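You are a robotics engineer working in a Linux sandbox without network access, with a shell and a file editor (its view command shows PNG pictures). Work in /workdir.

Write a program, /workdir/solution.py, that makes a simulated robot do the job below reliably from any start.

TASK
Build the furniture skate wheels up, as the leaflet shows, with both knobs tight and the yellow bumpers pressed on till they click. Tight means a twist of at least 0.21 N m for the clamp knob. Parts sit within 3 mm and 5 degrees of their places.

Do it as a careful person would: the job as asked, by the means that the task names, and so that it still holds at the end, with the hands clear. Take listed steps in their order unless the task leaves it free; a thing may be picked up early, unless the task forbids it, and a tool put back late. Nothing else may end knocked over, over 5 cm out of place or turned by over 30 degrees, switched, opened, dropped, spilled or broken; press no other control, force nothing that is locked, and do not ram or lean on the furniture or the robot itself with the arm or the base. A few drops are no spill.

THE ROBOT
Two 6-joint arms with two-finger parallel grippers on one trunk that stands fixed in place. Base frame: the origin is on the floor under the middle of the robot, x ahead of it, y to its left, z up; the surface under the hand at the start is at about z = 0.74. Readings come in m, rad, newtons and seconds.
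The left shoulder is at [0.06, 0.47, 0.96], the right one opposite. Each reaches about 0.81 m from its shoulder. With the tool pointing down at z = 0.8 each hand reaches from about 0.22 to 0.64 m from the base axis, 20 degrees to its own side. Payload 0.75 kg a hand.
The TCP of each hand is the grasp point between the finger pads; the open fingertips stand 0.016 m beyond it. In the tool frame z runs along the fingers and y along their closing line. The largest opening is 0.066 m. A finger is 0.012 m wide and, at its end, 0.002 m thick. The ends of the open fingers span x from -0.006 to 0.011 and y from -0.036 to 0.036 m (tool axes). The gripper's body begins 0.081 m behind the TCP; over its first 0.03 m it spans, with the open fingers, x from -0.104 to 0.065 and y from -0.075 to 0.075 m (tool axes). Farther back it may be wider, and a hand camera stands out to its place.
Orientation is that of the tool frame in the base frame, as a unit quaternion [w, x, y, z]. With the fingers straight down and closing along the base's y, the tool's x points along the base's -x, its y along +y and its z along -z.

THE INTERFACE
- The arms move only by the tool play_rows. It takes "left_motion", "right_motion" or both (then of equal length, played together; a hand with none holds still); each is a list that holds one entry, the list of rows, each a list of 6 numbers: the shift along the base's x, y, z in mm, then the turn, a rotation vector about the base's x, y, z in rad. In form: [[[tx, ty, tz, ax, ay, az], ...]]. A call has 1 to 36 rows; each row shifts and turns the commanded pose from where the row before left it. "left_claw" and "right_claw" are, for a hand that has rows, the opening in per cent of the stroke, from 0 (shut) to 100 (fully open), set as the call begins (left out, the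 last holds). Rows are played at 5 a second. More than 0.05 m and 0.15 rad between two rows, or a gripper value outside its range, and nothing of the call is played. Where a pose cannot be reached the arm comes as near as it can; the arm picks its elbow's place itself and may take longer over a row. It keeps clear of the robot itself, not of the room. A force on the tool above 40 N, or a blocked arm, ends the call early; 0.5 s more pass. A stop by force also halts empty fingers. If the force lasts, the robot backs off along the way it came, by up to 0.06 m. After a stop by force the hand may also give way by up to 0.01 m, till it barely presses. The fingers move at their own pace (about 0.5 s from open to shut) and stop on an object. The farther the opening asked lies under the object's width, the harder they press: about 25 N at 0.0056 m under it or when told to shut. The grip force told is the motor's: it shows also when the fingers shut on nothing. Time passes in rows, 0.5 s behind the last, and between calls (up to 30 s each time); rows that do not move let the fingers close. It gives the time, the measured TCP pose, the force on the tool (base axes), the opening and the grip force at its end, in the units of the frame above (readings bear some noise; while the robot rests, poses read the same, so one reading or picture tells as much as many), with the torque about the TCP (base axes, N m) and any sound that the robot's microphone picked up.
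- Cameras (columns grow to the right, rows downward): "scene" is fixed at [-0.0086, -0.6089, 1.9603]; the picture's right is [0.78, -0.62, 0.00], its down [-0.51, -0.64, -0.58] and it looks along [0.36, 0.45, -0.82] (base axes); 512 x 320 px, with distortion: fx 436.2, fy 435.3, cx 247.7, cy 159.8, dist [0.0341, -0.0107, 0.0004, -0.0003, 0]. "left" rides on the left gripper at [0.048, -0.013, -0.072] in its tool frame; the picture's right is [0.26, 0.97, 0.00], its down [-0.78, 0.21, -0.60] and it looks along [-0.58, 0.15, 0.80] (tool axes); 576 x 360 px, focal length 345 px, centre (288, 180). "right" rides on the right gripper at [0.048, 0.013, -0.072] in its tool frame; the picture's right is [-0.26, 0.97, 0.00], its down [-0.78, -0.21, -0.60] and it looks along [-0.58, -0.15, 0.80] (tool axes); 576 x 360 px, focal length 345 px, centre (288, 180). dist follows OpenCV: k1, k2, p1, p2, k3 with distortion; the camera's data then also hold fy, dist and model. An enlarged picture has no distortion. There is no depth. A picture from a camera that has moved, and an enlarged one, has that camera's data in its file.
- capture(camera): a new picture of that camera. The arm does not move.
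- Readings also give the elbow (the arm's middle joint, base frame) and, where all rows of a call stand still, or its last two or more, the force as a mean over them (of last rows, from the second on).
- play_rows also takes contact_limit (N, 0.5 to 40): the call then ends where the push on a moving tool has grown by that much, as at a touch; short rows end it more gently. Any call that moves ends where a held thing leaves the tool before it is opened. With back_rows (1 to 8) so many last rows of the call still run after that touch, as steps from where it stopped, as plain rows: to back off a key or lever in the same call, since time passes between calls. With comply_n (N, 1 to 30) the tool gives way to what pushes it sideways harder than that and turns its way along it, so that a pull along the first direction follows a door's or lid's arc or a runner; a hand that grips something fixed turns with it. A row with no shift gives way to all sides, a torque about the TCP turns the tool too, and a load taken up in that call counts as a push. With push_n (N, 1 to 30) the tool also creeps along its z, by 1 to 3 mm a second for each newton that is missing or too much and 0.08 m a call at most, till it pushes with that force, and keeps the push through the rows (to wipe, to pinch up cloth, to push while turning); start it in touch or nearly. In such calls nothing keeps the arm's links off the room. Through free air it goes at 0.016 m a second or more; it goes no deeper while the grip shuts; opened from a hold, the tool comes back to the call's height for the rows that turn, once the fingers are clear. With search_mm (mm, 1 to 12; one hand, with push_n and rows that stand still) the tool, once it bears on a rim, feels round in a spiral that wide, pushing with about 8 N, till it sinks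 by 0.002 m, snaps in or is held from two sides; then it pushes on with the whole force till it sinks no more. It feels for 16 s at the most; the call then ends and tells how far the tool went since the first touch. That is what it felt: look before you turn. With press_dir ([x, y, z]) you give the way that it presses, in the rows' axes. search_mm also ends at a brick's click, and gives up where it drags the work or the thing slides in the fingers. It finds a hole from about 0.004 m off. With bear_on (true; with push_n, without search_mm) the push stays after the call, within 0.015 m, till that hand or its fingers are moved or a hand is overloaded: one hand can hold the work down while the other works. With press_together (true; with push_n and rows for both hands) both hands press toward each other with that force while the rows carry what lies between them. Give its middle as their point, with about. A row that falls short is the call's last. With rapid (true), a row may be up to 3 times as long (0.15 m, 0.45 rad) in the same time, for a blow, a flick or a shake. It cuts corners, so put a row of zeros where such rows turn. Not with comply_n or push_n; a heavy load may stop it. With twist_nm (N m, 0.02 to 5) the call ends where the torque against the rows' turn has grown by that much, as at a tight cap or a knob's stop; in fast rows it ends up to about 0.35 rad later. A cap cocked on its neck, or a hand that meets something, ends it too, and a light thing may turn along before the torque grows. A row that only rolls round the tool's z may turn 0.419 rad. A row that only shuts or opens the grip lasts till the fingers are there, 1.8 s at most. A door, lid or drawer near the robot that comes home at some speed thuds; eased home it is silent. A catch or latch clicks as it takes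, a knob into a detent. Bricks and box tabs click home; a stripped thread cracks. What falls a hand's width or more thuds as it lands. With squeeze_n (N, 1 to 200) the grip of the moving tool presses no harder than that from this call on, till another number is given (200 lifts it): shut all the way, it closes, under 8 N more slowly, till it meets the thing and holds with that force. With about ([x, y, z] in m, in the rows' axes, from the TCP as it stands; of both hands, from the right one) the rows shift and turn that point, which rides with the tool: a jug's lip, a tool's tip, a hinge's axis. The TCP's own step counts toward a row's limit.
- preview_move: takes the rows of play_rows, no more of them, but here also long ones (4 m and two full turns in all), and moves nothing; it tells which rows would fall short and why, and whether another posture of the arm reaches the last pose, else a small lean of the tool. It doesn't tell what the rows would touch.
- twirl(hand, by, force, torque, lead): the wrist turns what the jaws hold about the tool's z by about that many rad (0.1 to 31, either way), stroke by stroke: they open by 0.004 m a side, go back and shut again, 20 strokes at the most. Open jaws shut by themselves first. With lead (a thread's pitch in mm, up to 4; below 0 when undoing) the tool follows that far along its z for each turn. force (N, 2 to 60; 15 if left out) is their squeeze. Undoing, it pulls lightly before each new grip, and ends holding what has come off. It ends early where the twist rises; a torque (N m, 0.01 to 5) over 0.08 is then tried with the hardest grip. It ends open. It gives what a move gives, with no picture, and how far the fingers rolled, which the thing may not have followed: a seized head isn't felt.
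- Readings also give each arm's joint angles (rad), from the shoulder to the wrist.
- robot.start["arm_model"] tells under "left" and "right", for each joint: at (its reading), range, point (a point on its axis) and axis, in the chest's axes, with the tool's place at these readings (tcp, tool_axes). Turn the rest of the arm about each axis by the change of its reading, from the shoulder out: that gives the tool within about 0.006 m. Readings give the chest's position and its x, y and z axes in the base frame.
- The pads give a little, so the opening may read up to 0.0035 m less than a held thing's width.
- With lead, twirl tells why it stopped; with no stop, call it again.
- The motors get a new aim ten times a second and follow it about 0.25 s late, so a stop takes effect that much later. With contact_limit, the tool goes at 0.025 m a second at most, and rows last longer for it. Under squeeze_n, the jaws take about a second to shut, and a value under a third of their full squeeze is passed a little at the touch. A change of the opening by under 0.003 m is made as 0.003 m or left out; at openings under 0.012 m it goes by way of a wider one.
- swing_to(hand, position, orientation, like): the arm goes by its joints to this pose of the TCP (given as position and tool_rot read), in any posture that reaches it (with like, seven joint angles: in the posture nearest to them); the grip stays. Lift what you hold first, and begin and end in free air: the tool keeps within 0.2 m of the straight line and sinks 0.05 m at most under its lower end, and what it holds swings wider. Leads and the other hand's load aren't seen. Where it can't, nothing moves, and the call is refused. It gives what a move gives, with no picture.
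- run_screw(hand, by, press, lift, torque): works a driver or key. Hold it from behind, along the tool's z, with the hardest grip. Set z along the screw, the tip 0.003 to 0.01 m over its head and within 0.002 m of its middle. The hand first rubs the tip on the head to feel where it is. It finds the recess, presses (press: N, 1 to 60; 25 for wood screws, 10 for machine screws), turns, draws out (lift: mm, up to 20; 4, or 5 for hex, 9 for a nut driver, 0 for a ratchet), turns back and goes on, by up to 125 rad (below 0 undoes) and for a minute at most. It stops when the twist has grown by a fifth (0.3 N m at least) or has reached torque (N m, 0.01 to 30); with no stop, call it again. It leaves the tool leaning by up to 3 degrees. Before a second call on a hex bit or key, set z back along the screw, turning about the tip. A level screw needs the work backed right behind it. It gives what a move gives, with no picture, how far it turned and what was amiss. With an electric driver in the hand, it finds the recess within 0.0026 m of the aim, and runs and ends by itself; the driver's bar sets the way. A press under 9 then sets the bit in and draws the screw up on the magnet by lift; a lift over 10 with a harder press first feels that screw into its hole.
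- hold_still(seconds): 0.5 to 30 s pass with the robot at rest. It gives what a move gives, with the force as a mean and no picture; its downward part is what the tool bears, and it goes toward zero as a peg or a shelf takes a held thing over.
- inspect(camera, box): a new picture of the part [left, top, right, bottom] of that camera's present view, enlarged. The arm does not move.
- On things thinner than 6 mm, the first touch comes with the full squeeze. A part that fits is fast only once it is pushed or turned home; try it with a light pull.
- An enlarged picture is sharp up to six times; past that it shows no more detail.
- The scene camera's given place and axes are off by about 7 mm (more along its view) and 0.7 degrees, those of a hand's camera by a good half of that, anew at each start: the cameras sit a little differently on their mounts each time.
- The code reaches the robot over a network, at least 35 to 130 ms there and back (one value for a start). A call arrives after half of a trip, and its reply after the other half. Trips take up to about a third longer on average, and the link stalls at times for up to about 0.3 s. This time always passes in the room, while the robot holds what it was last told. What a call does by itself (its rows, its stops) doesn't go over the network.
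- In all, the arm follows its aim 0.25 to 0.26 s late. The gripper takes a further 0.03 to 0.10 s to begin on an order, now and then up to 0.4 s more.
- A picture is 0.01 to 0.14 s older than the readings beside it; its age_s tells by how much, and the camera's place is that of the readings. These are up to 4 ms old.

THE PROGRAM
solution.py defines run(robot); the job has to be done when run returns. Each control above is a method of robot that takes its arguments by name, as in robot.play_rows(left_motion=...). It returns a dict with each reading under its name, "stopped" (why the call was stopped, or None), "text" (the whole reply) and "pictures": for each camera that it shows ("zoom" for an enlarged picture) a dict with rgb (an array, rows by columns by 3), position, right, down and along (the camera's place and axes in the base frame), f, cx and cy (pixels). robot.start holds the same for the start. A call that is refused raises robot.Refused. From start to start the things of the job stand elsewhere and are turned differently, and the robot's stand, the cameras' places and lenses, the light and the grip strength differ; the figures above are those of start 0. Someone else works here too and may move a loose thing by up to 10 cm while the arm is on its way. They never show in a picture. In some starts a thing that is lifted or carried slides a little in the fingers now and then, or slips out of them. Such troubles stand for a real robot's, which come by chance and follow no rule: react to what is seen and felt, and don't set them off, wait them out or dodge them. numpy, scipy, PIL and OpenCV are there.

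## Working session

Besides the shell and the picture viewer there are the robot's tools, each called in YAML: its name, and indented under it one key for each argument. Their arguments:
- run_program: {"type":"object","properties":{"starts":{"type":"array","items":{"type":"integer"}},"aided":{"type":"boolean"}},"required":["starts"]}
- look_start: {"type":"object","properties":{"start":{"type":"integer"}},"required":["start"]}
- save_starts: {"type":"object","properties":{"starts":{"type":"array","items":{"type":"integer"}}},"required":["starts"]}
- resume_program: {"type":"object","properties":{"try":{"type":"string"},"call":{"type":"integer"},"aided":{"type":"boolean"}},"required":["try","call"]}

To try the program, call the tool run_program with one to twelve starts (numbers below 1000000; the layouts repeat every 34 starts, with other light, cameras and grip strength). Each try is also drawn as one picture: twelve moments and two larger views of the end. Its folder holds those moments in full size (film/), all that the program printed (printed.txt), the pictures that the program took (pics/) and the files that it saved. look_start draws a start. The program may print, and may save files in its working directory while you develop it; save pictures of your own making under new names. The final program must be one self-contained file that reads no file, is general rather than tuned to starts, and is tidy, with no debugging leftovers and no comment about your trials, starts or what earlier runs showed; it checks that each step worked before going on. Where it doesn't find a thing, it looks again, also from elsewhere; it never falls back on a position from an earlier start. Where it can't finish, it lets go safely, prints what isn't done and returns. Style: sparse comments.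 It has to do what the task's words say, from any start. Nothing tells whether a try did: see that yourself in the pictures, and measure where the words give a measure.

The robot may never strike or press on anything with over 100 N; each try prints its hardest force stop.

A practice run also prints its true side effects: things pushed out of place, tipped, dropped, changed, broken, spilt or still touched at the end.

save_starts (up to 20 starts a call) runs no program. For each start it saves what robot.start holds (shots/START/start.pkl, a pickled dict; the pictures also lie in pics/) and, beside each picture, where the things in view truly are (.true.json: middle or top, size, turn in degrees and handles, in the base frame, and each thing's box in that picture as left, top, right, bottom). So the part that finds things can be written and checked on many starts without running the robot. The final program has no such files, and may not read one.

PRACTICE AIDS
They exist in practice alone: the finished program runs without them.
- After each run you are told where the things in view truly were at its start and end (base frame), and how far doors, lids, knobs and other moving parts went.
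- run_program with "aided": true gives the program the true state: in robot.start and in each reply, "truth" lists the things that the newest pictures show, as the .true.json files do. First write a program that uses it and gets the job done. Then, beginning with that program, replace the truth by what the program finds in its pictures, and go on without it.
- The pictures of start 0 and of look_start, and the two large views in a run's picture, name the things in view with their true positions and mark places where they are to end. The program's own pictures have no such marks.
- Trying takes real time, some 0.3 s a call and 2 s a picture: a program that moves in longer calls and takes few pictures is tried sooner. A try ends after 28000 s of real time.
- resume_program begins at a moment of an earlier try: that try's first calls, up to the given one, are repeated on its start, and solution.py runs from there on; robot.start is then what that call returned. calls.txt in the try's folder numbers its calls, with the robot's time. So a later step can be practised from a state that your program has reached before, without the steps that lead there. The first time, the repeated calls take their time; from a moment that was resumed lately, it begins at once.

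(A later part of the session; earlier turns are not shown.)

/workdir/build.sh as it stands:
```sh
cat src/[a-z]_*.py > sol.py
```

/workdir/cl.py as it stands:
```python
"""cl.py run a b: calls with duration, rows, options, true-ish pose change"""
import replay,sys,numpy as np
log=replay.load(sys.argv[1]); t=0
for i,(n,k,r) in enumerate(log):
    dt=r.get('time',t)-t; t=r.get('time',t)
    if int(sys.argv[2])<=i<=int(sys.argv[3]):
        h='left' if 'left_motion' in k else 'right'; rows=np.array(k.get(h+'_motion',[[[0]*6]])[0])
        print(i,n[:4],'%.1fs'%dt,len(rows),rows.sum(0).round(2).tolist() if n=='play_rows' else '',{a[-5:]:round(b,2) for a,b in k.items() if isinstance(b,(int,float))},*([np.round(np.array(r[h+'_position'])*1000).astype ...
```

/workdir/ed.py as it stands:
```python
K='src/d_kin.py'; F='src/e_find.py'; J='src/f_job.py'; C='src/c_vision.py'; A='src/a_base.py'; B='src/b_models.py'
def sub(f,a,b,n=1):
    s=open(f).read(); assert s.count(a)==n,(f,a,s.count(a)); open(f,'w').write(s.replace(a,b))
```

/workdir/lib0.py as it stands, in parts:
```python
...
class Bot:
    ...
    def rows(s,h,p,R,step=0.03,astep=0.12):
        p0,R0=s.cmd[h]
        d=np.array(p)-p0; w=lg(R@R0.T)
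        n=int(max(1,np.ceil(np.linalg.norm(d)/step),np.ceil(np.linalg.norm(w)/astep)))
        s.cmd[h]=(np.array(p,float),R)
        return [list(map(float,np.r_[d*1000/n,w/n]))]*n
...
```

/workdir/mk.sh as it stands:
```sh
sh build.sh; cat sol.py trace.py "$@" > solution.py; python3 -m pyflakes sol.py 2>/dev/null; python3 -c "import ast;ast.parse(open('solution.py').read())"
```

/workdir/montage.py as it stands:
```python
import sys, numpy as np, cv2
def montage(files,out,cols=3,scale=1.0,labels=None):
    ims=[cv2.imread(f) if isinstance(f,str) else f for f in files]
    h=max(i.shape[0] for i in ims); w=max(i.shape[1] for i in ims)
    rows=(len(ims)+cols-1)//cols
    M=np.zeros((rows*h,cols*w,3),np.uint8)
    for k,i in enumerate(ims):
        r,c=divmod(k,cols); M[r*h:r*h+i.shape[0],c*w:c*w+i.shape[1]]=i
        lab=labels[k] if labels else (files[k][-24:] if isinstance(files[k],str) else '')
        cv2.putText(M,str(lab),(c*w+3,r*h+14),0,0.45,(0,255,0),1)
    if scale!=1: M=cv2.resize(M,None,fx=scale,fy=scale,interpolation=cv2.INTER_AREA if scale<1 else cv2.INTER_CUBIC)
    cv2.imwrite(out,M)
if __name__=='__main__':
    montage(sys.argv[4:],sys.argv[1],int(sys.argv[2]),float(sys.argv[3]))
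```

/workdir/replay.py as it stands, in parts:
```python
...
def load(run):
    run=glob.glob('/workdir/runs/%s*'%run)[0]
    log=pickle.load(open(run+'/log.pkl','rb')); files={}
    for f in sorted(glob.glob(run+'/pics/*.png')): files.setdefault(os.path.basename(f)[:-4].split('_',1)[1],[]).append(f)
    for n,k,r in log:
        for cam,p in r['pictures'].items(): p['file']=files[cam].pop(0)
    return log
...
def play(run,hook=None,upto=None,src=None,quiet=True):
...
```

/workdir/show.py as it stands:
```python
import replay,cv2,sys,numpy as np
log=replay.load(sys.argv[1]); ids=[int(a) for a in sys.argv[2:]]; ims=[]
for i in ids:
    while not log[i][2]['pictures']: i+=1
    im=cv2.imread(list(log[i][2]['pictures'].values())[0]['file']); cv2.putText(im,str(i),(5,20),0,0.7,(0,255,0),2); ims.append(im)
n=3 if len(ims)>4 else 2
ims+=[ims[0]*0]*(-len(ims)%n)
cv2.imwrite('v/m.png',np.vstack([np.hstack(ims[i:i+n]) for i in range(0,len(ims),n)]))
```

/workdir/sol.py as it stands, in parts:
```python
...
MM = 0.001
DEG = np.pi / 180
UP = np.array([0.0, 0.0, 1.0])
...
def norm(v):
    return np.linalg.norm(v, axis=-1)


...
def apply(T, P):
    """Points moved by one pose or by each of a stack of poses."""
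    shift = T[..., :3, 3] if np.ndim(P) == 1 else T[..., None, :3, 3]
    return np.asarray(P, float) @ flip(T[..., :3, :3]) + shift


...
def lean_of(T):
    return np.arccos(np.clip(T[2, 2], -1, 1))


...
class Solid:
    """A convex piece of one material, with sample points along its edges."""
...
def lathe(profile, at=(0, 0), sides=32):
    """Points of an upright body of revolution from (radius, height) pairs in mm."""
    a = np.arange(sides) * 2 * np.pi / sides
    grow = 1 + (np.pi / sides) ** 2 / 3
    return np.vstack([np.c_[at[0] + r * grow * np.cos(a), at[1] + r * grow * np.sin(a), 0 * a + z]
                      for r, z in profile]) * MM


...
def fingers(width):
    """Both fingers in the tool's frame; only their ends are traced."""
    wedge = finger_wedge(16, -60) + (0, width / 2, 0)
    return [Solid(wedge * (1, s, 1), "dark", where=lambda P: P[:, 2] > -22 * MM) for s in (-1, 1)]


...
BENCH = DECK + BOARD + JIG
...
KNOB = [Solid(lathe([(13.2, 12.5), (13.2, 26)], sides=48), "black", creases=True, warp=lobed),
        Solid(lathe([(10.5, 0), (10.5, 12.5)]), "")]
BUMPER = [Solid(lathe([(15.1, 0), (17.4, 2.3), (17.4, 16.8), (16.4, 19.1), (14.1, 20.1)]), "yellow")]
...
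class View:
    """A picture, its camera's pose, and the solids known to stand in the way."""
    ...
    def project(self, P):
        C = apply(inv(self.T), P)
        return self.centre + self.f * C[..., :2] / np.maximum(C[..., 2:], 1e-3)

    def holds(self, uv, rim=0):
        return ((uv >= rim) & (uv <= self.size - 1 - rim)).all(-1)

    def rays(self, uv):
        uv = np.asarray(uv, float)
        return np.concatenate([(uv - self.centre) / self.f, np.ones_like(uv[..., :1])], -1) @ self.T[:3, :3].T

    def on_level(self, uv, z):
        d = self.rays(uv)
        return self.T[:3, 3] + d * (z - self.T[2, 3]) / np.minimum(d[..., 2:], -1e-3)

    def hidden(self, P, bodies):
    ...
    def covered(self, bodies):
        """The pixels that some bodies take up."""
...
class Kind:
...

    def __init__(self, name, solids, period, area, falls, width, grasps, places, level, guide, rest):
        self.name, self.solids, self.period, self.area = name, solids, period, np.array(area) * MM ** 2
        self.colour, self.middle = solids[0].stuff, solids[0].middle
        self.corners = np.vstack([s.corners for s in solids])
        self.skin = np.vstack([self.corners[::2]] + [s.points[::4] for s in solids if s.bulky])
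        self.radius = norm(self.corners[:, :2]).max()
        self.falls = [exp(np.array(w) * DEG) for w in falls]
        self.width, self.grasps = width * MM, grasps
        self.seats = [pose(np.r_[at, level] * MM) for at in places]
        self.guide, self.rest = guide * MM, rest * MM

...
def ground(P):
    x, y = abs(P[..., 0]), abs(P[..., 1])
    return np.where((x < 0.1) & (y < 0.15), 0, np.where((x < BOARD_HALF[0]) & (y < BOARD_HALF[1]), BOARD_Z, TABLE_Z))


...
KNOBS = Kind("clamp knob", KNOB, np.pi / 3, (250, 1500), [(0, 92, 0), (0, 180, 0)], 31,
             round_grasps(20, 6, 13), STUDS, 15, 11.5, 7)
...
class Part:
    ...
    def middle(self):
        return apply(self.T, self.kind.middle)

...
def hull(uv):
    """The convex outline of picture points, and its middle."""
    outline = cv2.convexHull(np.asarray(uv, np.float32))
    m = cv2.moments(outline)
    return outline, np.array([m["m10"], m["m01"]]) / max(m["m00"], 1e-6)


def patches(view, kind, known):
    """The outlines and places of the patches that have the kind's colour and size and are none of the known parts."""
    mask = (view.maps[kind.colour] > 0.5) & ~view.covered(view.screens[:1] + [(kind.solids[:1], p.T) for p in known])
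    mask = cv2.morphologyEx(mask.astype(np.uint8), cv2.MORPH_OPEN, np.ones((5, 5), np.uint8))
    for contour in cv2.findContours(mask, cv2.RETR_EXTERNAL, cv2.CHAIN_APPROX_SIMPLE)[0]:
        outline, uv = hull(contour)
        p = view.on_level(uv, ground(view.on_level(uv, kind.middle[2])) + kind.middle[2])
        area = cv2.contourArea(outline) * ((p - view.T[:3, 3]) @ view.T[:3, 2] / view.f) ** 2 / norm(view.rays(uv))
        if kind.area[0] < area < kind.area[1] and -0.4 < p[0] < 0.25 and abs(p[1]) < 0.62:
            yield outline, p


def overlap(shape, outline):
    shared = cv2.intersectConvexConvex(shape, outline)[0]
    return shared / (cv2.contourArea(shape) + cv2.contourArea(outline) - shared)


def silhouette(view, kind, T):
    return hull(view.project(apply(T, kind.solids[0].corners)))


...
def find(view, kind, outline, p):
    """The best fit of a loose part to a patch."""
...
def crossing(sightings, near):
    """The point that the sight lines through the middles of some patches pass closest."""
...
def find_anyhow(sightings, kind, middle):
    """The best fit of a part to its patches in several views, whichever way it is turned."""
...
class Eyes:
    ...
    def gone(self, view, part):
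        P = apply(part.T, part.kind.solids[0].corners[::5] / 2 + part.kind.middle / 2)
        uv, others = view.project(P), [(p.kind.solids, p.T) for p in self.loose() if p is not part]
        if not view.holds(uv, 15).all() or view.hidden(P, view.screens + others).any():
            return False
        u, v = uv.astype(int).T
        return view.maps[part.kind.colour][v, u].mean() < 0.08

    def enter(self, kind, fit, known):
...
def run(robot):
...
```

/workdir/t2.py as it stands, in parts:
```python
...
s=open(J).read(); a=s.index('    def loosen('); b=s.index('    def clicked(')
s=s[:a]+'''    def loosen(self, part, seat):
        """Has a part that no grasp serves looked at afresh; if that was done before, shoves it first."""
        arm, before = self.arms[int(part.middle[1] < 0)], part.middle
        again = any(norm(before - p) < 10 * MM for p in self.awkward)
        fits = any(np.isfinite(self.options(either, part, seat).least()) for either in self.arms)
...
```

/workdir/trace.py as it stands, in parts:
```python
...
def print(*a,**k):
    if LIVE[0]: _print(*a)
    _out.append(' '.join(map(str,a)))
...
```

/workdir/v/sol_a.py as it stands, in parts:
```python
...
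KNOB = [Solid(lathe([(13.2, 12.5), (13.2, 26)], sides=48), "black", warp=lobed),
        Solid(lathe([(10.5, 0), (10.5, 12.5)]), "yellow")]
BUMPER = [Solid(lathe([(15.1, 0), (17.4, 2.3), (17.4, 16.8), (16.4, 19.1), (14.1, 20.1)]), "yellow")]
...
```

```bash
cd /workdir; python3 sumry.py 019
```

```text
== 019_start38
23 ca+- R 25/25 <castor: the fingers did not close on it>
129 ke++ L 35/35 .81 <er bar: it has shifted too far in the fingers> .87
149 ke++ L 29/30 .86 .83 H .87 H
202 cl+- R 15/15 z-26 .82 .78 H z23 z22 sweep180/0s4 z20s4 z18s4 z15s t0.51 z15
302 cl++ L 30/30 z-21 .95 .85 H z23 z22 sweep60/25s12 z20s12 z17s12 z14 t0.57 z15
547 bu++ L 40/40 .95 .94 H .97 .94 H p18!
631 bu-- R 45/50
634 bu-- R 12/15 STAGE .00
649 bu-- R 37/50 .97 .96 H .92 H p12! <The skate is built.>
== 019_start45
111 ke++ L 17/30 <keeper bar: it is no longer where it was>
174 cl+- R 22/13 STAGE z-19 .72 z-4
191 cl+- R 36/55 z-5 .81 .88 H .85 .84 H z22 z22 sweep50/25s7 {268 3   the force on the tool passed its limit  []}s t0.00s6 z20s7 {392 5   the force on the tool passed its limit  []}s t0.08s5 z17s15 z14 t0.48 z14
593 cl++ L 25/25 {594 ['right hand out of reach : row 1 (row 1: the arm is stretc} <: the right arm did not get where it was sent>
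595 cl++ L 25/25 z-21 .96 .94 H z23 z22 sweep60/20s12 z20s12 z18s12 z15 t0.22s t0.56 z16
824 bu++ L 40/40 .99 .99 H .99 .97 H p18!
859 bu-+ L 15/15 .00 .99 H .00 .00 H p18!
895 bu+- R 45/45 .96 .94 H .92 .92 H {926 5   the force on the tool passed its limit  []} <); the commanded pose is now the measured one> p24!
944 bu-- R 14/15 .99 .99 H p18! <The skate is built.>
== 019_start46
67 ca++ L 34/40 {75 4   the held thing left the tool; the comman []} <l; the commanded pose is now the measured one>
105 ca-+ L 32/25 {115 6   the held thing left the tool; the comman []} <l; the commanded pose is now the measured one>
126 ca-+ L 21/21 .94 .93 H <eeper bar: no way was found to bring it there>
155 ke+- R 24/5 .98 .99 H <eeper bar: no way was found to bring it there> <eeper bar: no way was found to bring it there> <eeper bar: no way was found to bring it there> <eeper bar: no way was found to bring it there> <eeper bar: no way was found to bring it there>
253 ke++ L 35/45 STAGE <keeper bar: it lies otherwise than it seemed>
257 ke++ L 27/45 STAGE .44 <keeper bar: it is not where it was put>
304 cl++ L 30/30 z-23 .90 .88 H z24 z23 sweep60/25s12 z20s12 z18s12 z15s t0.62 z15
530 cl+- R 20/20 z-21 .92 .90 H z24 z22 sweep180/0s4 z20s4 z18s4 z15s t0.51 z16
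698 bu-+ L 20/20 .99 .99 H p18! <The skate is built.>
== 019_start51
49 ca-- R 30/30 .90 .92 H .81 .92 H
105 ca-+ L 39/55 .60 .63 H .62 .65 H .59 .66 H .62 .62 H .60 .61 H .60 <castor: it does not go onto its pins> .59
177 ca-+ L 25/25 .90 .94 H .90 .91 H
255 cl+- R 15/15 z-20 .88 .87 H z23 z22 sweep180/0s4 z20s4 z18s4 z15s t0.49 z15
361 cl++ L 30/30 z-20 .86 .90 H .85 .78 H z24 z22 sweep60/25s z22 <clamp knob: it is not where it was put> <Traceback (most recent call last):> <RuntimeError: dev cap>
== 019_start57
62 ca++ L 6/5 STAGE .91
125 ke++ L 30/30 STAGE .97
188 cl+- R 20/20 z-23 .89 .92 H z24 z23 sweep180/0s4 z21s4 z18s4 z16s t0.50 z15
286 cl++ L 40/40 z-22 .88 .84 H .88 .88 H z23 z23 sweep60/20s12 z20s5 {416 3   the force on the tool passed its limit  []}s t-0.06s5 z18s12 z16s t0.51 z16
603 bu-- R 19/15 STAGE
605 bu-- R 16/15 STAGE .93
622 bu-- R 37/50 .96 .94 H .98 .98 H p18!
685 bu-+ L 15/15 .99 .99 H p18! <The skate is built.>
== 019_start60
121 ke++ L 25/25 .98 .96 H .97 .97 H
179 cl+- R 30/30 z-22 .88 .92 H z24 z22 sweep30/25s24 z20s24 z17s24 z15 t0.51 z14
576 cl++ L 25/25 z-19 .98 .96 H z23 z22 sweep60/15s12 z20s12 z18s12 z15s t0.51 z14
909 bu-- R 37/50
912 bu-- R 37/50 <bumper: it is no longer where it was>
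923 bu-- R 14/20 .00 .00 H .99 .00 H p18! <The skate is built.>
```

```bash
cd /workdir; awk '$1>=385 && $1<=425' runs/019_start51/trace.txt | cut -c1-200 | head -50; python3 cl.py 019_start51 386 404
```

```text
387 664.4 look left share 0.74 n 286 x [0.1 -0.9 0.2 0.5 -0.3 -0.5] sd [0.2 0.2 0.2 0.2 0.2 0.1]
387 664.4   held clamp knob sc 0.78 n 42 shown 0.95 at [0.9 84.1 42.4] yaw -14 lean 0.5 x [0.1 -0.2 -0.6 0.6 -0.5 0.8]
387 664.4   part off [-0.9 0.9 -3.9 -0.4 0.3 0.0]
388 666.1   step [-0.2 -0.0 -11.7] asked 13.4
389 667.1   step [-0.5 0.2 -8.3] asked 9.4
390 668.2   step [0.5 -0.1 -5.0] asked 5.4
391 669.2   step [0.2 0.3 -4.8] asked 1.4
392 670.3   step [-1.8 0.3 -1.7] asked -2.6
395 673.4 look left share 0.86 n 501 x [0.8 -1.3 0.0 0.5 0.1 -0.3] sd [0.2 0.1 0.2 0.1 0.1 0.0]
395 673.4   refit clamp knob sc 0.95 n 58 shown 1.00 at [-0.5 86.0 24.0] yaw -16 lean 0.6 x [-2.3 1.5 0.3 -0.5 -0.3 -1.9]
397 680.7 look left share 0.77 n 206 x [2.1 -1.6 2.0 0.1 0.1 0.1] sd [0.4 0.2 0.2 0.1 0.1 0.1]
397 680.7   refit clamp knob sc 0.84 n 77 shown 1.00 at [-0.1 85.9 21.5] yaw 42 lean 1.0 x [-0.4 0.7 -2.5 0.3 -1.0 22.1]
399 684.2   sweep left 60 24.99999999999999
400 685.3   eased miss [-0.0 -1.0 0.2 -0.1 -0.3 -0.1] F [-7.0, 7.6, 3.4] M [0.1, 0.22, 0.08] w 46.4 tq 0.06
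402 690.1   stroke miss [-0.3 -1.5 1.7 -0.3 -0.4 0.3] F [-16.3, 13.7, 1.2] M [-0.07, -0.21, 0.06] w 30.4 tq 0.02
405 694.8   eased miss [-1.0 0.6 0.3 0.1 0.0 -0.1] F [6.3, -7.4, 2.4] M [0.12, 0.22, 0.05] w 46.4 tq 0.03
409 701.1 look left share 0.81 n 274 x [0.6 -1.1 0.2 0.4 0.2 0.6] sd [0.3 0.2 0.2 0.1 0.1 0.1]
409 701.1   refit clamp knob sc 0.28 n 19 shown 0.89 at [-1.2 84.5 21.6] yaw 37 lean 0.9 x [-0.9 -0.7 0.1 0.4 0.8 -4.7]
409 701.1   found clamp knob sc 0.52 n 23 shown 0.85 at [62.2 -68.7 26.4] yaw 41 lean 178.2 x [2.3 -2.8 0.4 -1.8 0.3 -2.7]
409 701.1   gone clamp knob [0.  0.1 0. ]
412 709.8 look left share 0.86 n 824 x [0.6 -1.0 -0.9 0.2 0.1 -0.1] sd [0.3 0.2 0.2 0.1 0.1 0.0]
412 709.8   found clamp knob sc 0.70 n 11 shown 1.00 at [-71.2 87.7 16.9] yaw 1 lean 92.3 x [-5.2 2.0 0.0 -0.1 0.3 0.7]
412 709.8   found clamp knob sc 0.75 n 12 shown 1.00 at [69.7 86.7 17.0] yaw -180 lean 93.0 x [1.9 4.0 -0.0 -0.0 -1.0 -20.2]
412 709.8   found clamp knob sc 0.50 n 21 shown 1.00 at [46.7 -92.1 16.8] yaw 119 lean 75.1 x [-1.5 6.7 0.6 16.3 5.6 2.2]
414 713.6 look left share 0.82 n 641 x [0.9 -1.5 -0.0 0.2 0.1 0.1] sd [0.2 0.2 0.2 0.1 0.1 0.0]
416 716.9 look left share 0.74 n 632 x [0.6 -1.2 -0.3 0.1 -0.1 -0.0] sd [0.2 0.1 0.2 0.1 0.1 0.1]
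418 721.2 look left share 0.73 n 396 x [1.1 -0.0 -0.2 0.0 0.1 -0.1] sd [0.1 0.2 0.3 0.1 0.1 0.1]
420 727.7 look left share 0.69 n 436 x [1.3 -0.1 0.2 -0.1 0.1 -0.1] sd [0.1 0.2 0.2 0.1 0.1 0.1]
422 731.0 look left share 0.79 n 606 x [0.9 -0.7 0.0 -0.0 0.2 -0.2] sd [0.2 0.2 0.2 0.1 0.1 0.0]
422 731.0 STUDY clamp knob 1 []
424 733.0 look left share 0.85 n 713 x [0.0 -2.1 0.3 0.4 -0.0 -0.2] sd [0.2 0.2 0.2 0.1 0.1 0.0]
386 play 2.2s 8 [-5.62, 8.47, -50.27, 0.04, 0.03, 0.0] {} [531  20 844] F [2.3, -2.2, 4.2] M [0.15, 0.19, 0.08] w 0.0293 
387 capt 0.0s 1  {}
388 play 1.7s 2 [-0.63, 0.58, -6.97, 0.0, 0.0, 0.0] {} [531  21 836] F [2.6, -1.3, 3.5] M [0.1, 0.19, 0.07] w 0.0293 
389 play 1.0s 2 [-0.15, -0.04, -4.0, 0.0, 0.0, -0.0] {} [531  20 832] F [2.3, -1.7, 3.2] M [0.13, 0.24, 0.07] w 0.0293 
390 play 1.1s 2 [-0.37, 0.13, -3.99, 0.0, 0.0, 0.0] {} [530  21 829] F [-9.4, 9.2, 4.2] M [-0.01, -0.13, -0.01] w 0.0293 
391 play 1.0s 2 [0.0, -0.0, -4.0, -0.0, -0.0, 0.0] {} [530  20 829] F [-9.3, 8.7, 7.4] M [0.17, 0.11, 0.09] w 0.0293 
392 play 1.1s 2 [0.0, -0.0, -4.0, -0.0, -0.0, 0.0] {} [532  21 826] F [-5.1, 5.4, 6.4] M [0.04, 0.04, 0.01] w 0.0293 
393 play 1.0s 1 [0.0, 0.0, 0.0, 0.0, 0.0, 0.0] {'eze_n': 200, '_claw': 62.58} [532  22 820] F [-3.5, 4.8, 3.0] M [-0.25, -0.12, -0.03] w 0.0412 
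394 play 2.1s 7 [-12.34, 2.64, 73.79, -0.01, -0.01, -0.01] {} [520  26 873] F [11.8, -12.5, -3.3] M [-0.13, -0.19, -0.07] w 0.0412 
395 capt 0.0s 1  {}
396 play 7.3s 28 [15.12, -6.55, -37.68, -1.31, 0.53, 3.17] {'_claw': 69.7} [535  19 853] F [-10.6, 12.3, 0.7] M [-0.25, -0.05, -0.06] w 0.0464 
397 capt 0.0s 1  {}
398 play 1.2s 1 [1.77, -2.04, 11.87, -0.01, -0.01, -0.0] {} [535  18 855] F [-10.4, 11.8, -1.9] M [-0.21, -0.14, -0.05] w 0.0464 
399 play 2.3s 8 [0.1, 1.34, -35.0, 0.01, 0.01, 0.01] {} [535  17 832] F [-1.6, 2.4, 2.5] M [0.05, 0.18, 0.05] w 0.0464 
400 play 1.1s 2 [2.31, 1.61, -6.0, -0.0, -0.0, 0.0] {} [536  19 824] F [-7.0, 7.6, 3.4] M [0.1, 0.22, 0.08] w 0.0464 
401 play 2.1s 1 [0.0, 0.0, 0.0, 0.0, 0.0, 0.0] {'eze_n': 12, '_claw': 0.0} [537  18 820] F [10.6, -12.6, 5.4] M [0.11, 0.27, 0.06] w 0.0304 
402 play 2.7s 10 [0.55, 0.87, 0.04, -0.01, -0.0, -1.07] {'st_nm': 0.15} [537  20 823] F [-16.3, 13.7, 1.2] M [-0.07, -0.21, 0.06] w 0.0304 
403 play 1.0s 1 [0.0, 0.0, 0.0, 0.0, 0.0, 0.0] {'eze_n': 200, '_claw': 69.7} [537  20 824] F [-4.2, 2.5, 2.9] M [0.23, 0.19, -0.07] w 0.0464 
404 play 2.7s 10 [-0.52, -4.09, 4.79, -0.01, -0.0, 1.06] {} [539  18 827] F [-15.2, 18.2, 0.6] M [-0.25, -0.06, -0.13] w 0.0464 
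```

```bash
cd /workdir; python3 cl.py 019_start51 404 409; python3 show.py 019_start51 395 397 409 412 414 418; grep -c STUDY runs/019_start51/trace.txt; grep STUDY runs/019_start51/trace.txt | cut -c1-110 | head -20
```

```text
404 play 2.7s 10 [-0.52, -4.09, 4.79, -0.01, -0.0, 1.06] {} [539  18 827] F [-15.2, 18.2, 0.6] M [-0.25, -0.06, -0.13] w 0.0464 
405 play 1.0s 2 [-1.73, -0.17, -2.83, 0.0, 0.0, -0.0] {} [537  17 824] F [6.3, -7.4, 2.4] M [0.12, 0.22, 0.05] w 0.0464 
406 play 3.7s 1 [0.0, 0.0, 0.0, 0.0, 0.0, 0.0] {'eze_n': 12, '_claw': 0.0} [536  17 823] F [-3.4, 4.2, 2.0] M [0.23, 0.07, 0.05] w 0.0 
407 play 1.0s 1 [0.0, 0.0, 0.0, 0.0, 0.0, 0.0] {'eze_n': 200, '_claw': 69.7} [536  16 823] F [5.9, -6.7, 2.4] M [0.21, 0.11, 0.07] w 0.0458 
408 play 1.6s 5 [2.22, -4.88, 55.56, -0.03, -0.02, -0.01] {} [537  13 860] F [0.1, -1.2, -5.3] M [-0.2, -0.12, -0.07] w 0.0458 
409 capt 0.0s 1  {}
25
422 731.0 STUDY clamp knob 1 []
432 750.8 STUDY clamp knob 3 rank 0.31 n 56 at [-41.4 93.6 33.2] yaw -11 lean 170.7 afloat 5.0 []
442 761.6 STUDY clamp knob 0 []
456 788.5 STUDY clamp knob 3 rank 0.19 n 51 at [-41.7 -21.4 156.8] yaw 71 lean 123.1 afloat 129.3 []
477 828.0 STUDY clamp knob 2 rank 0.33 n 61 at [-94.6 122.3 36.5] yaw 37 lean 81.6 afloat 22.8 []
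501 873.7 STUDY clamp knob 3 []
511 894.2 STUDY clamp knob 2 rank 0.36 n 65 at [-45.1 81.2 34.6] yaw -55 lean 33.2 afloat 28.9 []
528 935.5 STUDY clamp knob 2 []
545 969.1 STUDY clamp knob 1 []
577 1012.9 STUDY clamp knob 0 []
587 1034.3 STUDY clamp knob 2 []
597 1050.5 STUDY clamp knob 3 rank 0.29 n 67 at [-19.8 -69.6 27.3] yaw 130 lean 54.5 afloat 18.8 []
613 1081.0 STUDY clamp knob 2 rank 0.34 n 66 at [-32.7 73.2 72.9] yaw -97 lean 112.1 afloat 48.6 []
623 1092.5 STUDY clamp knob 2 rank 0.56 n 58 at [31.6 -84.0 2.7] yaw -175 lean 27.1 afloat -2.1 []
644 1142.5 STUDY clamp knob 3 []
654 1160.1 STUDY clamp knob 1 []
676 1208.8 STUDY clamp knob 2 rank 0.45 n 37 at [59.5 -94.1 23.0] yaw 171 lean 92.2 afloat 6.5 []
689 1239.8 STUDY clamp knob 1 []
714 1280.1 STUDY clamp knob 3 rank 0.34 n 34 at [-40.7 78.5 18.0] yaw 163 lean 161.9 afloat -11.4 []
724 1301.3 STUDY clamp knob 2 []
```

View /workdir/v/m.png

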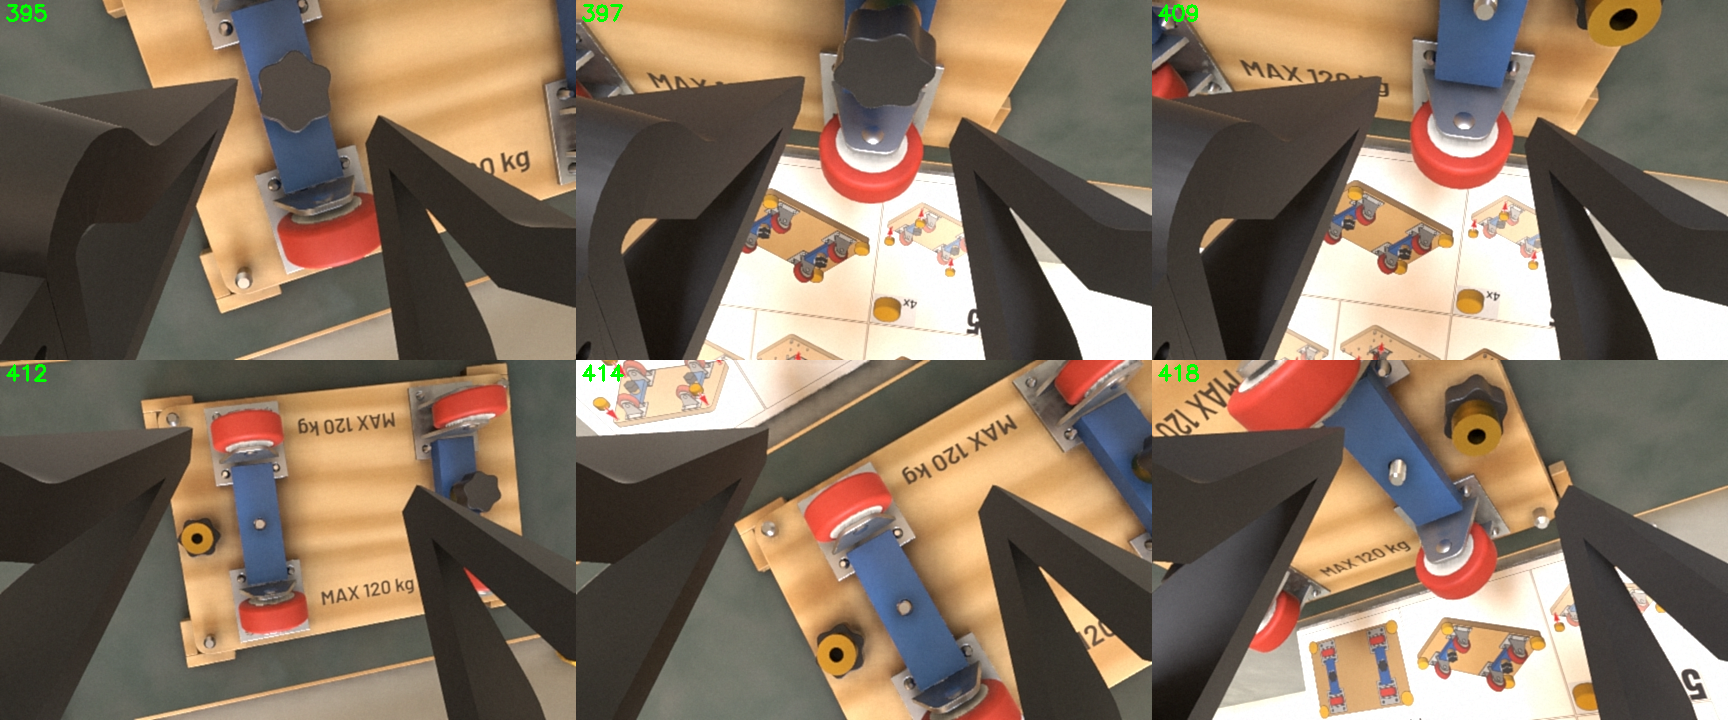

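```bash
cd /workdir; cat > views.py <<'E'
"""views.py run upto -> v/run.pkl with (call, shot, T, cast, screens' tool, width) for each look"""
import replay,pickle,sys,numpy as np
out=[]
def hook(m,i,what,*a):
    if what=='look':
        arm,view,fit=a; out.append((i,view.rgb.astype(np.uint8),view.f,view.centre,inv(fit.T)@view.T if view.anchored else view.T,arm.cast.copy(),view.screens[0][1].copy() if not view.anchored else inv(fit.T)@view.screens[0][1],arm.width,fit.cov,view.pivot))
inv=np.linalg.inv
replay.play(sys.argv[1],hook,int(sys.argv[2])); pickle.dump(out,open('v/%s.pkl'%sys.argv[1],'wb')); print(len(out))
E
cat >> dev.py <<'E'
def views(run,ids=None):
    out={}
    for i,rgb,f,c,T,cast,tool_,w,cov,pivot in pickle.load(open('v/%s.pkl'%run,'rb')):
        if ids is None or i in ids:
            v=View(dict(rgb=rgb,f=f,cx=c[0]+.5,cy=c[1]+.5),T,cast); v.screens=[(fingers(w+.0005),tool_),([s for s in BENCH if s.bulky],np.eye(4))]; v.cov,v.pivot=cov,pivot; out[i]=v
    return out
E
python3 views.py 019_start51 520; cat > t.py <<'E'
from dev import *
V=views('019_start51'); rows=[]; p=np.array([-3,131,8])*MM
for i,v in V.items():
    uv=v.project(p)
    if i>405 and v.holds(uv,40) and not v.hidden(p[None]+UP*.01,v.screens[:1])[0] and len(rows)<10:
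        u,w=uv.astype(int); c=lambda m:cv2.resize(m[w-40:w+40,u-40:u+40],None,fx=2,fy=2,interpolation=cv2.INTER_NEAREST)
        g=lambda m:np.dstack([c(m)*255]*3)
        rows.append(np.vstack([c(v.rgb)[:,:,::-1],g(v.maps['black']),g(v.maps['yellow']),g(v.maps['wood']),g(v.maps['dark'])]))
        if len(rows)<4: print(i,v.rgb[w-20:w+21:4,u].astype(int).tolist())
cv2.imwrite('v/m.png',np.hstack(rows))
E
python3 t.py
```

```text
122
412 [[134, 94, 59], [74, 55, 39], [134, 93, 39], [204, 140, 39], [204, 144, 45], [50, 27, 0], [28, 17, 6], [151, 107, 41], [192, 131, 41], [189, 133, 48], [153, 123, 100]]
414 [[60, 52, 44], [54, 43, 37], [174, 123, 53], [212, 147, 47], [209, 144, 43], [208, 147, 55], [47, 24, 0], [29, 19, 8], [96, 60, 11], [212, 147, 49], [211, 146, 47]]
416 [[55, 49, 43], [50, 41, 38], [40, 27, 15], [57, 36, 7], [78, 47, 10], [149, 108, 41], [180, 129, 42], [177, 129, 41], [178, 130, 41], [176, 131, 51], [178, 131, 51]][ WARN:0@6.171] global loadsave.cpp:1063 imwrite_ Unsupported depth image for selected encoder is fallbacked to CV_8U.
```

View /workdir/v/m.png

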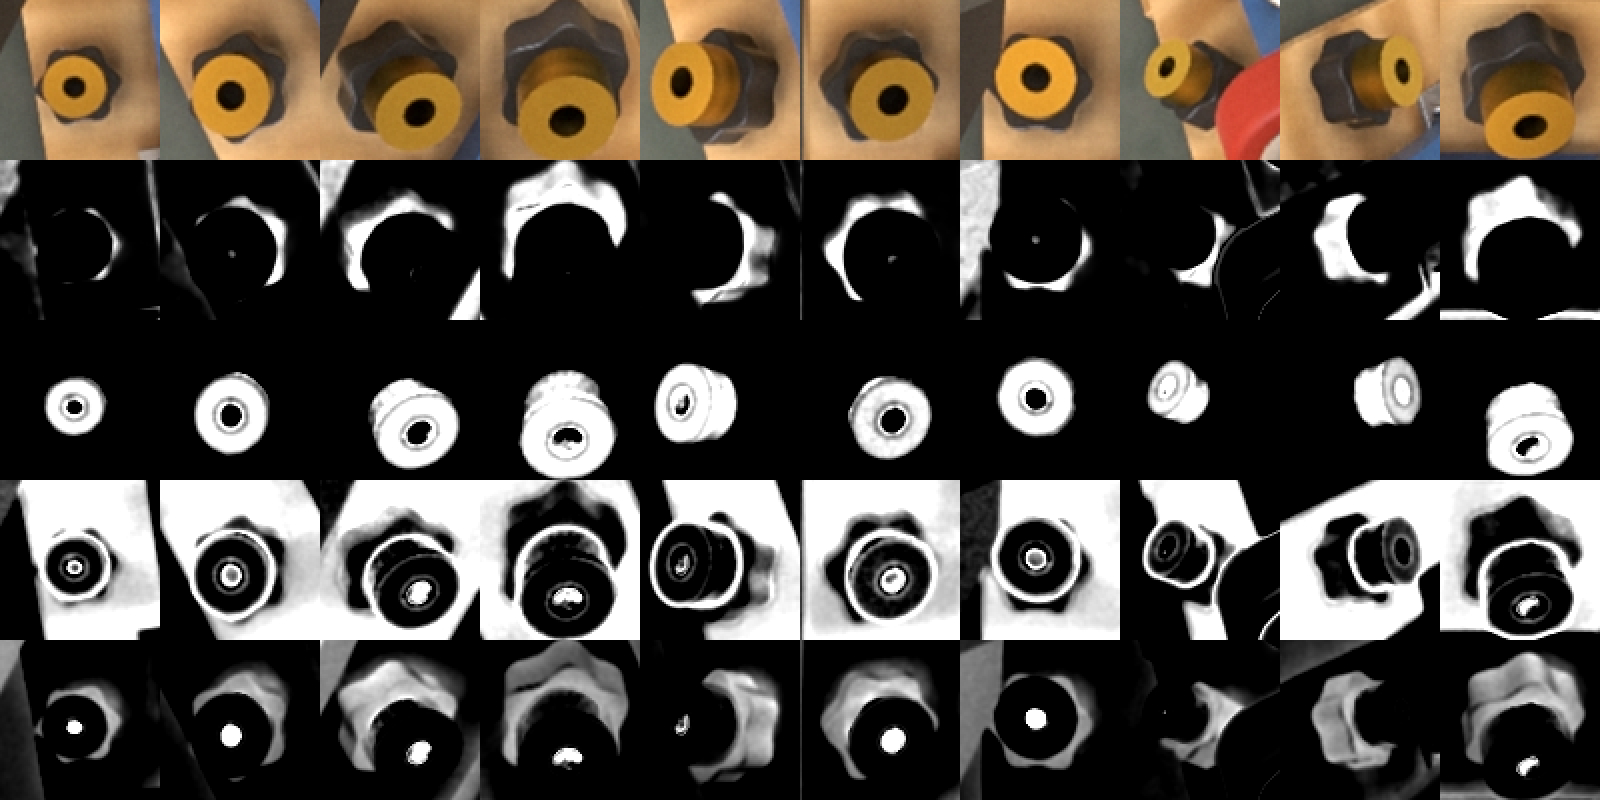

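```bash
cd /workdir; cat > t2.py <<'E'
from ed import *
s=open(F).read(); a=s.index('def patches('); b=s.index('def overlap(')
s=s[:a]+'''def blobs(view, colour, free, height, areas):
    """The outlines and places of the patches of a colour and size."""
    mask = cv2.morphologyEx(np.uint8((view.maps[colour] > 0.5) & free), cv2.MORPH_OPEN, np.ones((5, 5), np.uint8))
    for contour in cv2.findContours(mask, cv2.RETR_EXTERNAL, cv2.CHAIN_APPROX_SIMPLE)[0]:
        outline, uv = hull(contour)
        p = view.on_level(uv, ground(view.on_level(uv, height)) + height)
        area = cv2.contourArea(outline) * ((p - view.T[:3, 3]) @ view.T[:3, 2] / view.f) ** 2 / norm(view.rays(uv))
        if areas[0] < area < areas[1] and -0.4 < p[0] < 0.25 and abs(p[1]) < 0.62:
            yield outline, p


def patches(view, kind, known):
    """The outlines and places of what may be parts of a kind other than the known ones."""
    free = ~view.covered(view.screens[:1] + [(kind.solids[:1 + (kind is KNOBS)], p.T) for p in known])
    yield from blobs(view, kind.colour, free, kind.middle[2], kind.area)
    if kind is KNOBS:
        dark = np.argwhere((view.maps["dark"] > 0.25) & free)[:, ::-1]
        for hub, p in blobs(view, "yellow", free, kind.middle[2], (200 * MM ** 2, 650 * MM ** 2)):
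            head = dark[norm(dark - hull(hub)[1]) < 18 * MM * view.f / norm(p - view.T[:3, 3])]
            if len(head) > cv2.contourArea(hub) / 5:
                yield hull(np.vstack([hub[:, 0], head]))[0], p


'''+s[b:]
open(F,'w').write(s)
sub(J,'''        return view.maps[part.kind.colour][v, u].mean() < 0.08
''','''        return sum(view.maps[s.stuff][v, u].mean() for s in part.kind.solids if s.stuff) < 0.08
''')
sub(B,'Solid(lathe([(10.5, 0), (10.5, 12.5)]), "")','Solid(lathe([(10.5, 0), (10.5, 12.5)]), "yellow")')
E
python3 t2.py; sh mk.sh; cat > t.py <<'E'
from dev import *
V=views('019_start51'); p0=np.array([-3,131,8])*MM; S=[]
for i,v in V.items():
    if i>405:
        o=''
        for outline,p in patches(v,KNOBS,[]):
            if norm((p-p0)[:2])<0.03:
                f=find(v,KNOBS,outline,p); o+=' | %.2f n%.0f %s L%.0f'%(f.score,f.count,(f.T[:3,3]*1000).round(),lean_of(f.T)/DEG); last=outline
        if o: print(i,o); S.append((v,last))
for k in range(0,len(S)-2,3):
    f=find_anyhow(S[k:k+3],KNOBS,crossing(S[k:k+3],p0)); print(f.rank,f.T[:3,3]*1000,lean_of(f.T)/DEG)
E
python3 t.py
```

```text
412  | 0.98 n68 [ -4. 132.  27.] L179
414  | 0.78 n69 [ -4. 132.  27.] L178
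416  | 0.40 n34 [ -4. 131.  -0.] L0
418  | 0.51 n49 [  4. 127.  18.] L94 | 0.95 n97 [ -4. 132.  27.] L180
420  | 0.92 n80 [ -4. 131.  27.] L179
422  | 0.82 n76 [ -3. 132.  27.] L180
424  | 0.94 n75 [ -4. 132.  27.] L179
426  | 0.66 n40 [ -3. 132.  26.] L179
428  | 0.90 n66 [ -4. 131.  27.] L179 | 0.91 n67 [ -3. 131.  26.] L179
430  | 0.93 n88 [ -4. 132.  27.] L179 | 0.56 n39 [ -1. 120.  -4.] L5
432  | 0.88 n86 [ -4. 132.  27.] L180
445  | 0.97 n56 [ -4. 131.  26.] L178
447  | 0.94 n64 [ -4. 131.  26.] L180
459  | 0.53 n28 [-22. 125.  17.] L92
465  | 0.50 n27 [ 16. 125.  17.] L94
469  | 0.50 n28 [ 11. 141.  17.] L93
471  | 0.49 n41 [ -4. 125.   2.] L6
473  | 0.91 n64 [ -4. 131.  27.] L179 | 0.61 n32 [ 20. 134.  12.] L87
475  | 0.89 n54 [ -3. 131.  26.] L179
477  | 0.83 n57 [ -3. 132.  26.] L179
491  | 0.48 n28 [-19. 145.  16.] L92
503  | 0.87 n69 [ -4. 132.  27.] L179
509  | 0.75 n42 [ -3. 133.  26.] L180
511  | 0.63 n56 [ -4. 132.  26.] L179
0.5421166688808885 [ -2.96 128.8   38.49] 173.88101525165757
0.4285022469099228 [  0.2  134.51  36.74] 168.2179840151426
0.8129896918183631 [ -3.64 131.45  26.37] 179.67163978639329
0.6545883603277307 [ -3.1  131.49  31.01] 177.0304622895681
0.5867273281627459 [ -2.54 131.17  32.93] 175.940898117938
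0.47255477743473073 [ -4.01 137.55  32.37] 164.10196682472431
0.8534030192971991 [ -3.42 131.54  26.48] 179.10540208359177
0.7915516410631726 [ -3.77 131.77  26.55] 179.89089474304456
```

```bash
cd /workdir; cat > t2.py <<'E'
from ed import *
s=open(F).read(); a=s.index('def blobs('); b=s.index('def overlap(')
s=s[:a]+'''def blobs(view, mask, height, areas):
    """The outlines and places of a mask's patches of some size."""
    mask = cv2.morphologyEx(np.uint8(mask), cv2.MORPH_OPEN, np.ones((5, 5), np.uint8))
    for contour in cv2.findContours(mask, cv2.RETR_EXTERNAL, cv2.CHAIN_APPROX_SIMPLE)[0]:
        outline, uv = hull(contour)
        p = view.on_level(uv, ground(view.on_level(uv, height)) + height)
        area = cv2.contourArea(outline) * ((p - view.T[:3, 3]) @ view.T[:3, 2] / view.f) ** 2 / norm(view.rays(uv))
        if areas[0] < area / MM ** 2 < areas[1] and -0.4 < p[0] < 0.25 and abs(p[1]) < 0.62:
            yield outline, p


def patches(view, kind, known):
    """The outlines and places of what may be parts of a kind, other than the known ones."""
    free = ~view.covered(view.screens[:1] + [(kind.body, p.T) for p in known])
    mask = np.uint8(view.maps[kind.body[0].stuff] > 0.5)
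    if kind is KNOBS:
        dark = np.argwhere((view.maps["dark"] > 0.25) & free)[:, ::-1]
        for hub, p in blobs(view, (view.maps["yellow"] > 0.5) & free, kind.middle[2], (120, 650)):
            head = dark[norm(dark - hull(hub)[1]) < 18 * MM * view.f / norm(p - view.T[:3, 3])]
            if len(head) > cv2.contourArea(hub) / 5:
                cv2.fillConvexPoly(mask, np.int32(hull(np.vstack([hub[:, 0], head]))[0]), 1)
    return blobs(view, mask & free, kind.middle[2], kind.area)


'''+s[b:]
open(F,'w').write(s)
sub(J,'for s in part.kind.solids if s.stuff) < 0.08','for s in part.kind.body) < 0.08')
sub(F,'name, solids, period, np.array(area) * MM ** 2','name, solids, period, area')
sub(F,'self.colour, self.middle = solids[0].stuff, solids[0].middle','self.body, self.middle = [s for s in solids if s.stuff], solids[0].middle')
sub(F,'apply(T, kind.solids[0].corners)))','apply(T, np.vstack([s.corners for s in kind.body]))))')
E
cp sol.py v/sol_prev.py; python3 t2.py; sh mk.sh; python3 t.py; grep -n colour src/*.py | cut -c1-120
```

```text
412  | 0.98 n68 [ -4. 132.  27.] L179
414  | 0.79 n70 [ -4. 132.  27.] L178
418  | 0.95 n97 [ -4. 132.  27.] L180
420  | 0.92 n79 [ -4. 131.  27.] L179
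422  | 0.82 n76 [ -3. 132.  27.] L180
424  | 0.94 n75 [ -4. 132.  27.] L179
426  | 0.65 n42 [ -3. 132.  26.] L180
428  | 0.90 n66 [ -4. 131.  26.] L179
432  | 0.88 n86 [ -4. 132.  27.] L180
445  | 0.96 n55 [ -4. 131.  26.] L178
447  | 0.95 n64 [ -4. 131.  26.] L180
459  | 0.84 n51 [ -4. 132.  26.] L180
469  | 0.87 n61 [ -4. 131.  26.] L180
475  | 0.56 n32 [-17. 147.  17.] L93
477  | 0.85 n58 [ -3. 132.  26.] L179
491  | 0.85 n55 [ -4. 131.  27.] L179
503  | 0.87 n68 [ -4. 132.  27.] L179
509  | 0.75 n44 [ -4. 132.  26.] L180
511  | 0.65 n60 [ -4. 132.  26.] L176
0.8821662770909635 [ -3.71 131.71  26.08] 179.82301125868773
0.8657055618431291 [ -3.79 131.67  26.2 ] 179.7383173652146
0.821412515929017 [ -3.94 131.48  26.61] 179.6612280891791
0.8971277545766486 [ -3.65 131.63  26.28] 179.4988174920416
0.8545956669113444 [ -3.68 131.32  26.59] 178.77471330909944
0.8592621003548686 [ -3.71 131.24  26.53] 178.64902274321713
src/c_vision.py:99:        colour = self.across(self.rgb, uv, normal, steps)
src/c_vision.py:100:        slope = ndimage.gaussian_filter1d(colour, 1.6, axis=1, order=1)
src/c_vision.py:102:        tint = slope / (ndimage.gaussian_filter1d(colour, 1.6, axis=1) + 20)
src/e_find.py:27:        """Its pose when it is turned by R and let down with its coloured middle over a point, and the 
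src/f_job.py:64:        """Takes the camera's colour cast from the mat."""
```

```bash
cd /workdir && ls && wc -l src/* sol.py && cat mk.sh && cat simrun.sh && cat views.py
```

```text
build.sh
cl.py
collect.py
dev.py
drops.py
ed.py
exlib.py
exp.py
fake.py
grab.py
jointlog.py
kin.py
kin_test.py
lag.py
lib0.py
load.txt
mk.sh
montage.py
noway.py
pics
rect.py
replay.py
runs
shots
show.py
sim.py
simrun.sh
sol.py
solution.py
src
src_old1
src_old2
src_old3
start0
sumry.py
t.py
t2.py
trace.py
truths.py
tv.py
v
views.py
   127 src/a_base.py
   157 src/b_models.py
   156 src/c_vision.py
   298 src/d_kin.py
   369 src/e_find.py
   706 src/f_job.py
  1813 sol.py
  3626 total
sh build.sh; cat sol.py trace.py "$@" > solution.py; python3 -m pyflakes sol.py 2>/dev/null; python3 -c "import ast;ast.parse(open('solution.py').read())"
# simrun.sh "1" "4 slip:castor" ...
for a in "$@"; do echo "$a"; done | OMP_NUM_THREADS=1 OPENBLAS_NUM_THREADS=1 xargs -P2 -I{} sh -c 'python3 sim.py {} > v/sim$(echo {} | cut -d" " -f1).txt 2>&1'
for a in "$@"; do grep -E '^[a-zA-Z*]' v/sim${a%% *}.txt | uniq -c | tail -12 | cut -c1-110; done
"""views.py run upto -> v/run.pkl with (call, shot, T, cast, screens' tool, width) for each look"""
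import replay,pickle,sys,numpy as np
out=[]
def hook(m,i,what,*a):
    if what=='look':
        arm,view,fit=a; out.append((i,view.rgb.astype(np.uint8),view.f,view.centre,inv(fit.T)@view.T if view.anchored else view.T,arm.cast.copy(),view.screens[0][1].copy() if not view.anchored else inv(fit.T)@view.screens[0][1],arm.width,fit.cov,view.pivot))
inv=np.linalg.inv
replay.play(sys.argv[1],hook,int(sys.argv[2])); pickle.dump(out,open('v/%s.pkl'%sys.argv[1],'wb')); print(len(out))
```

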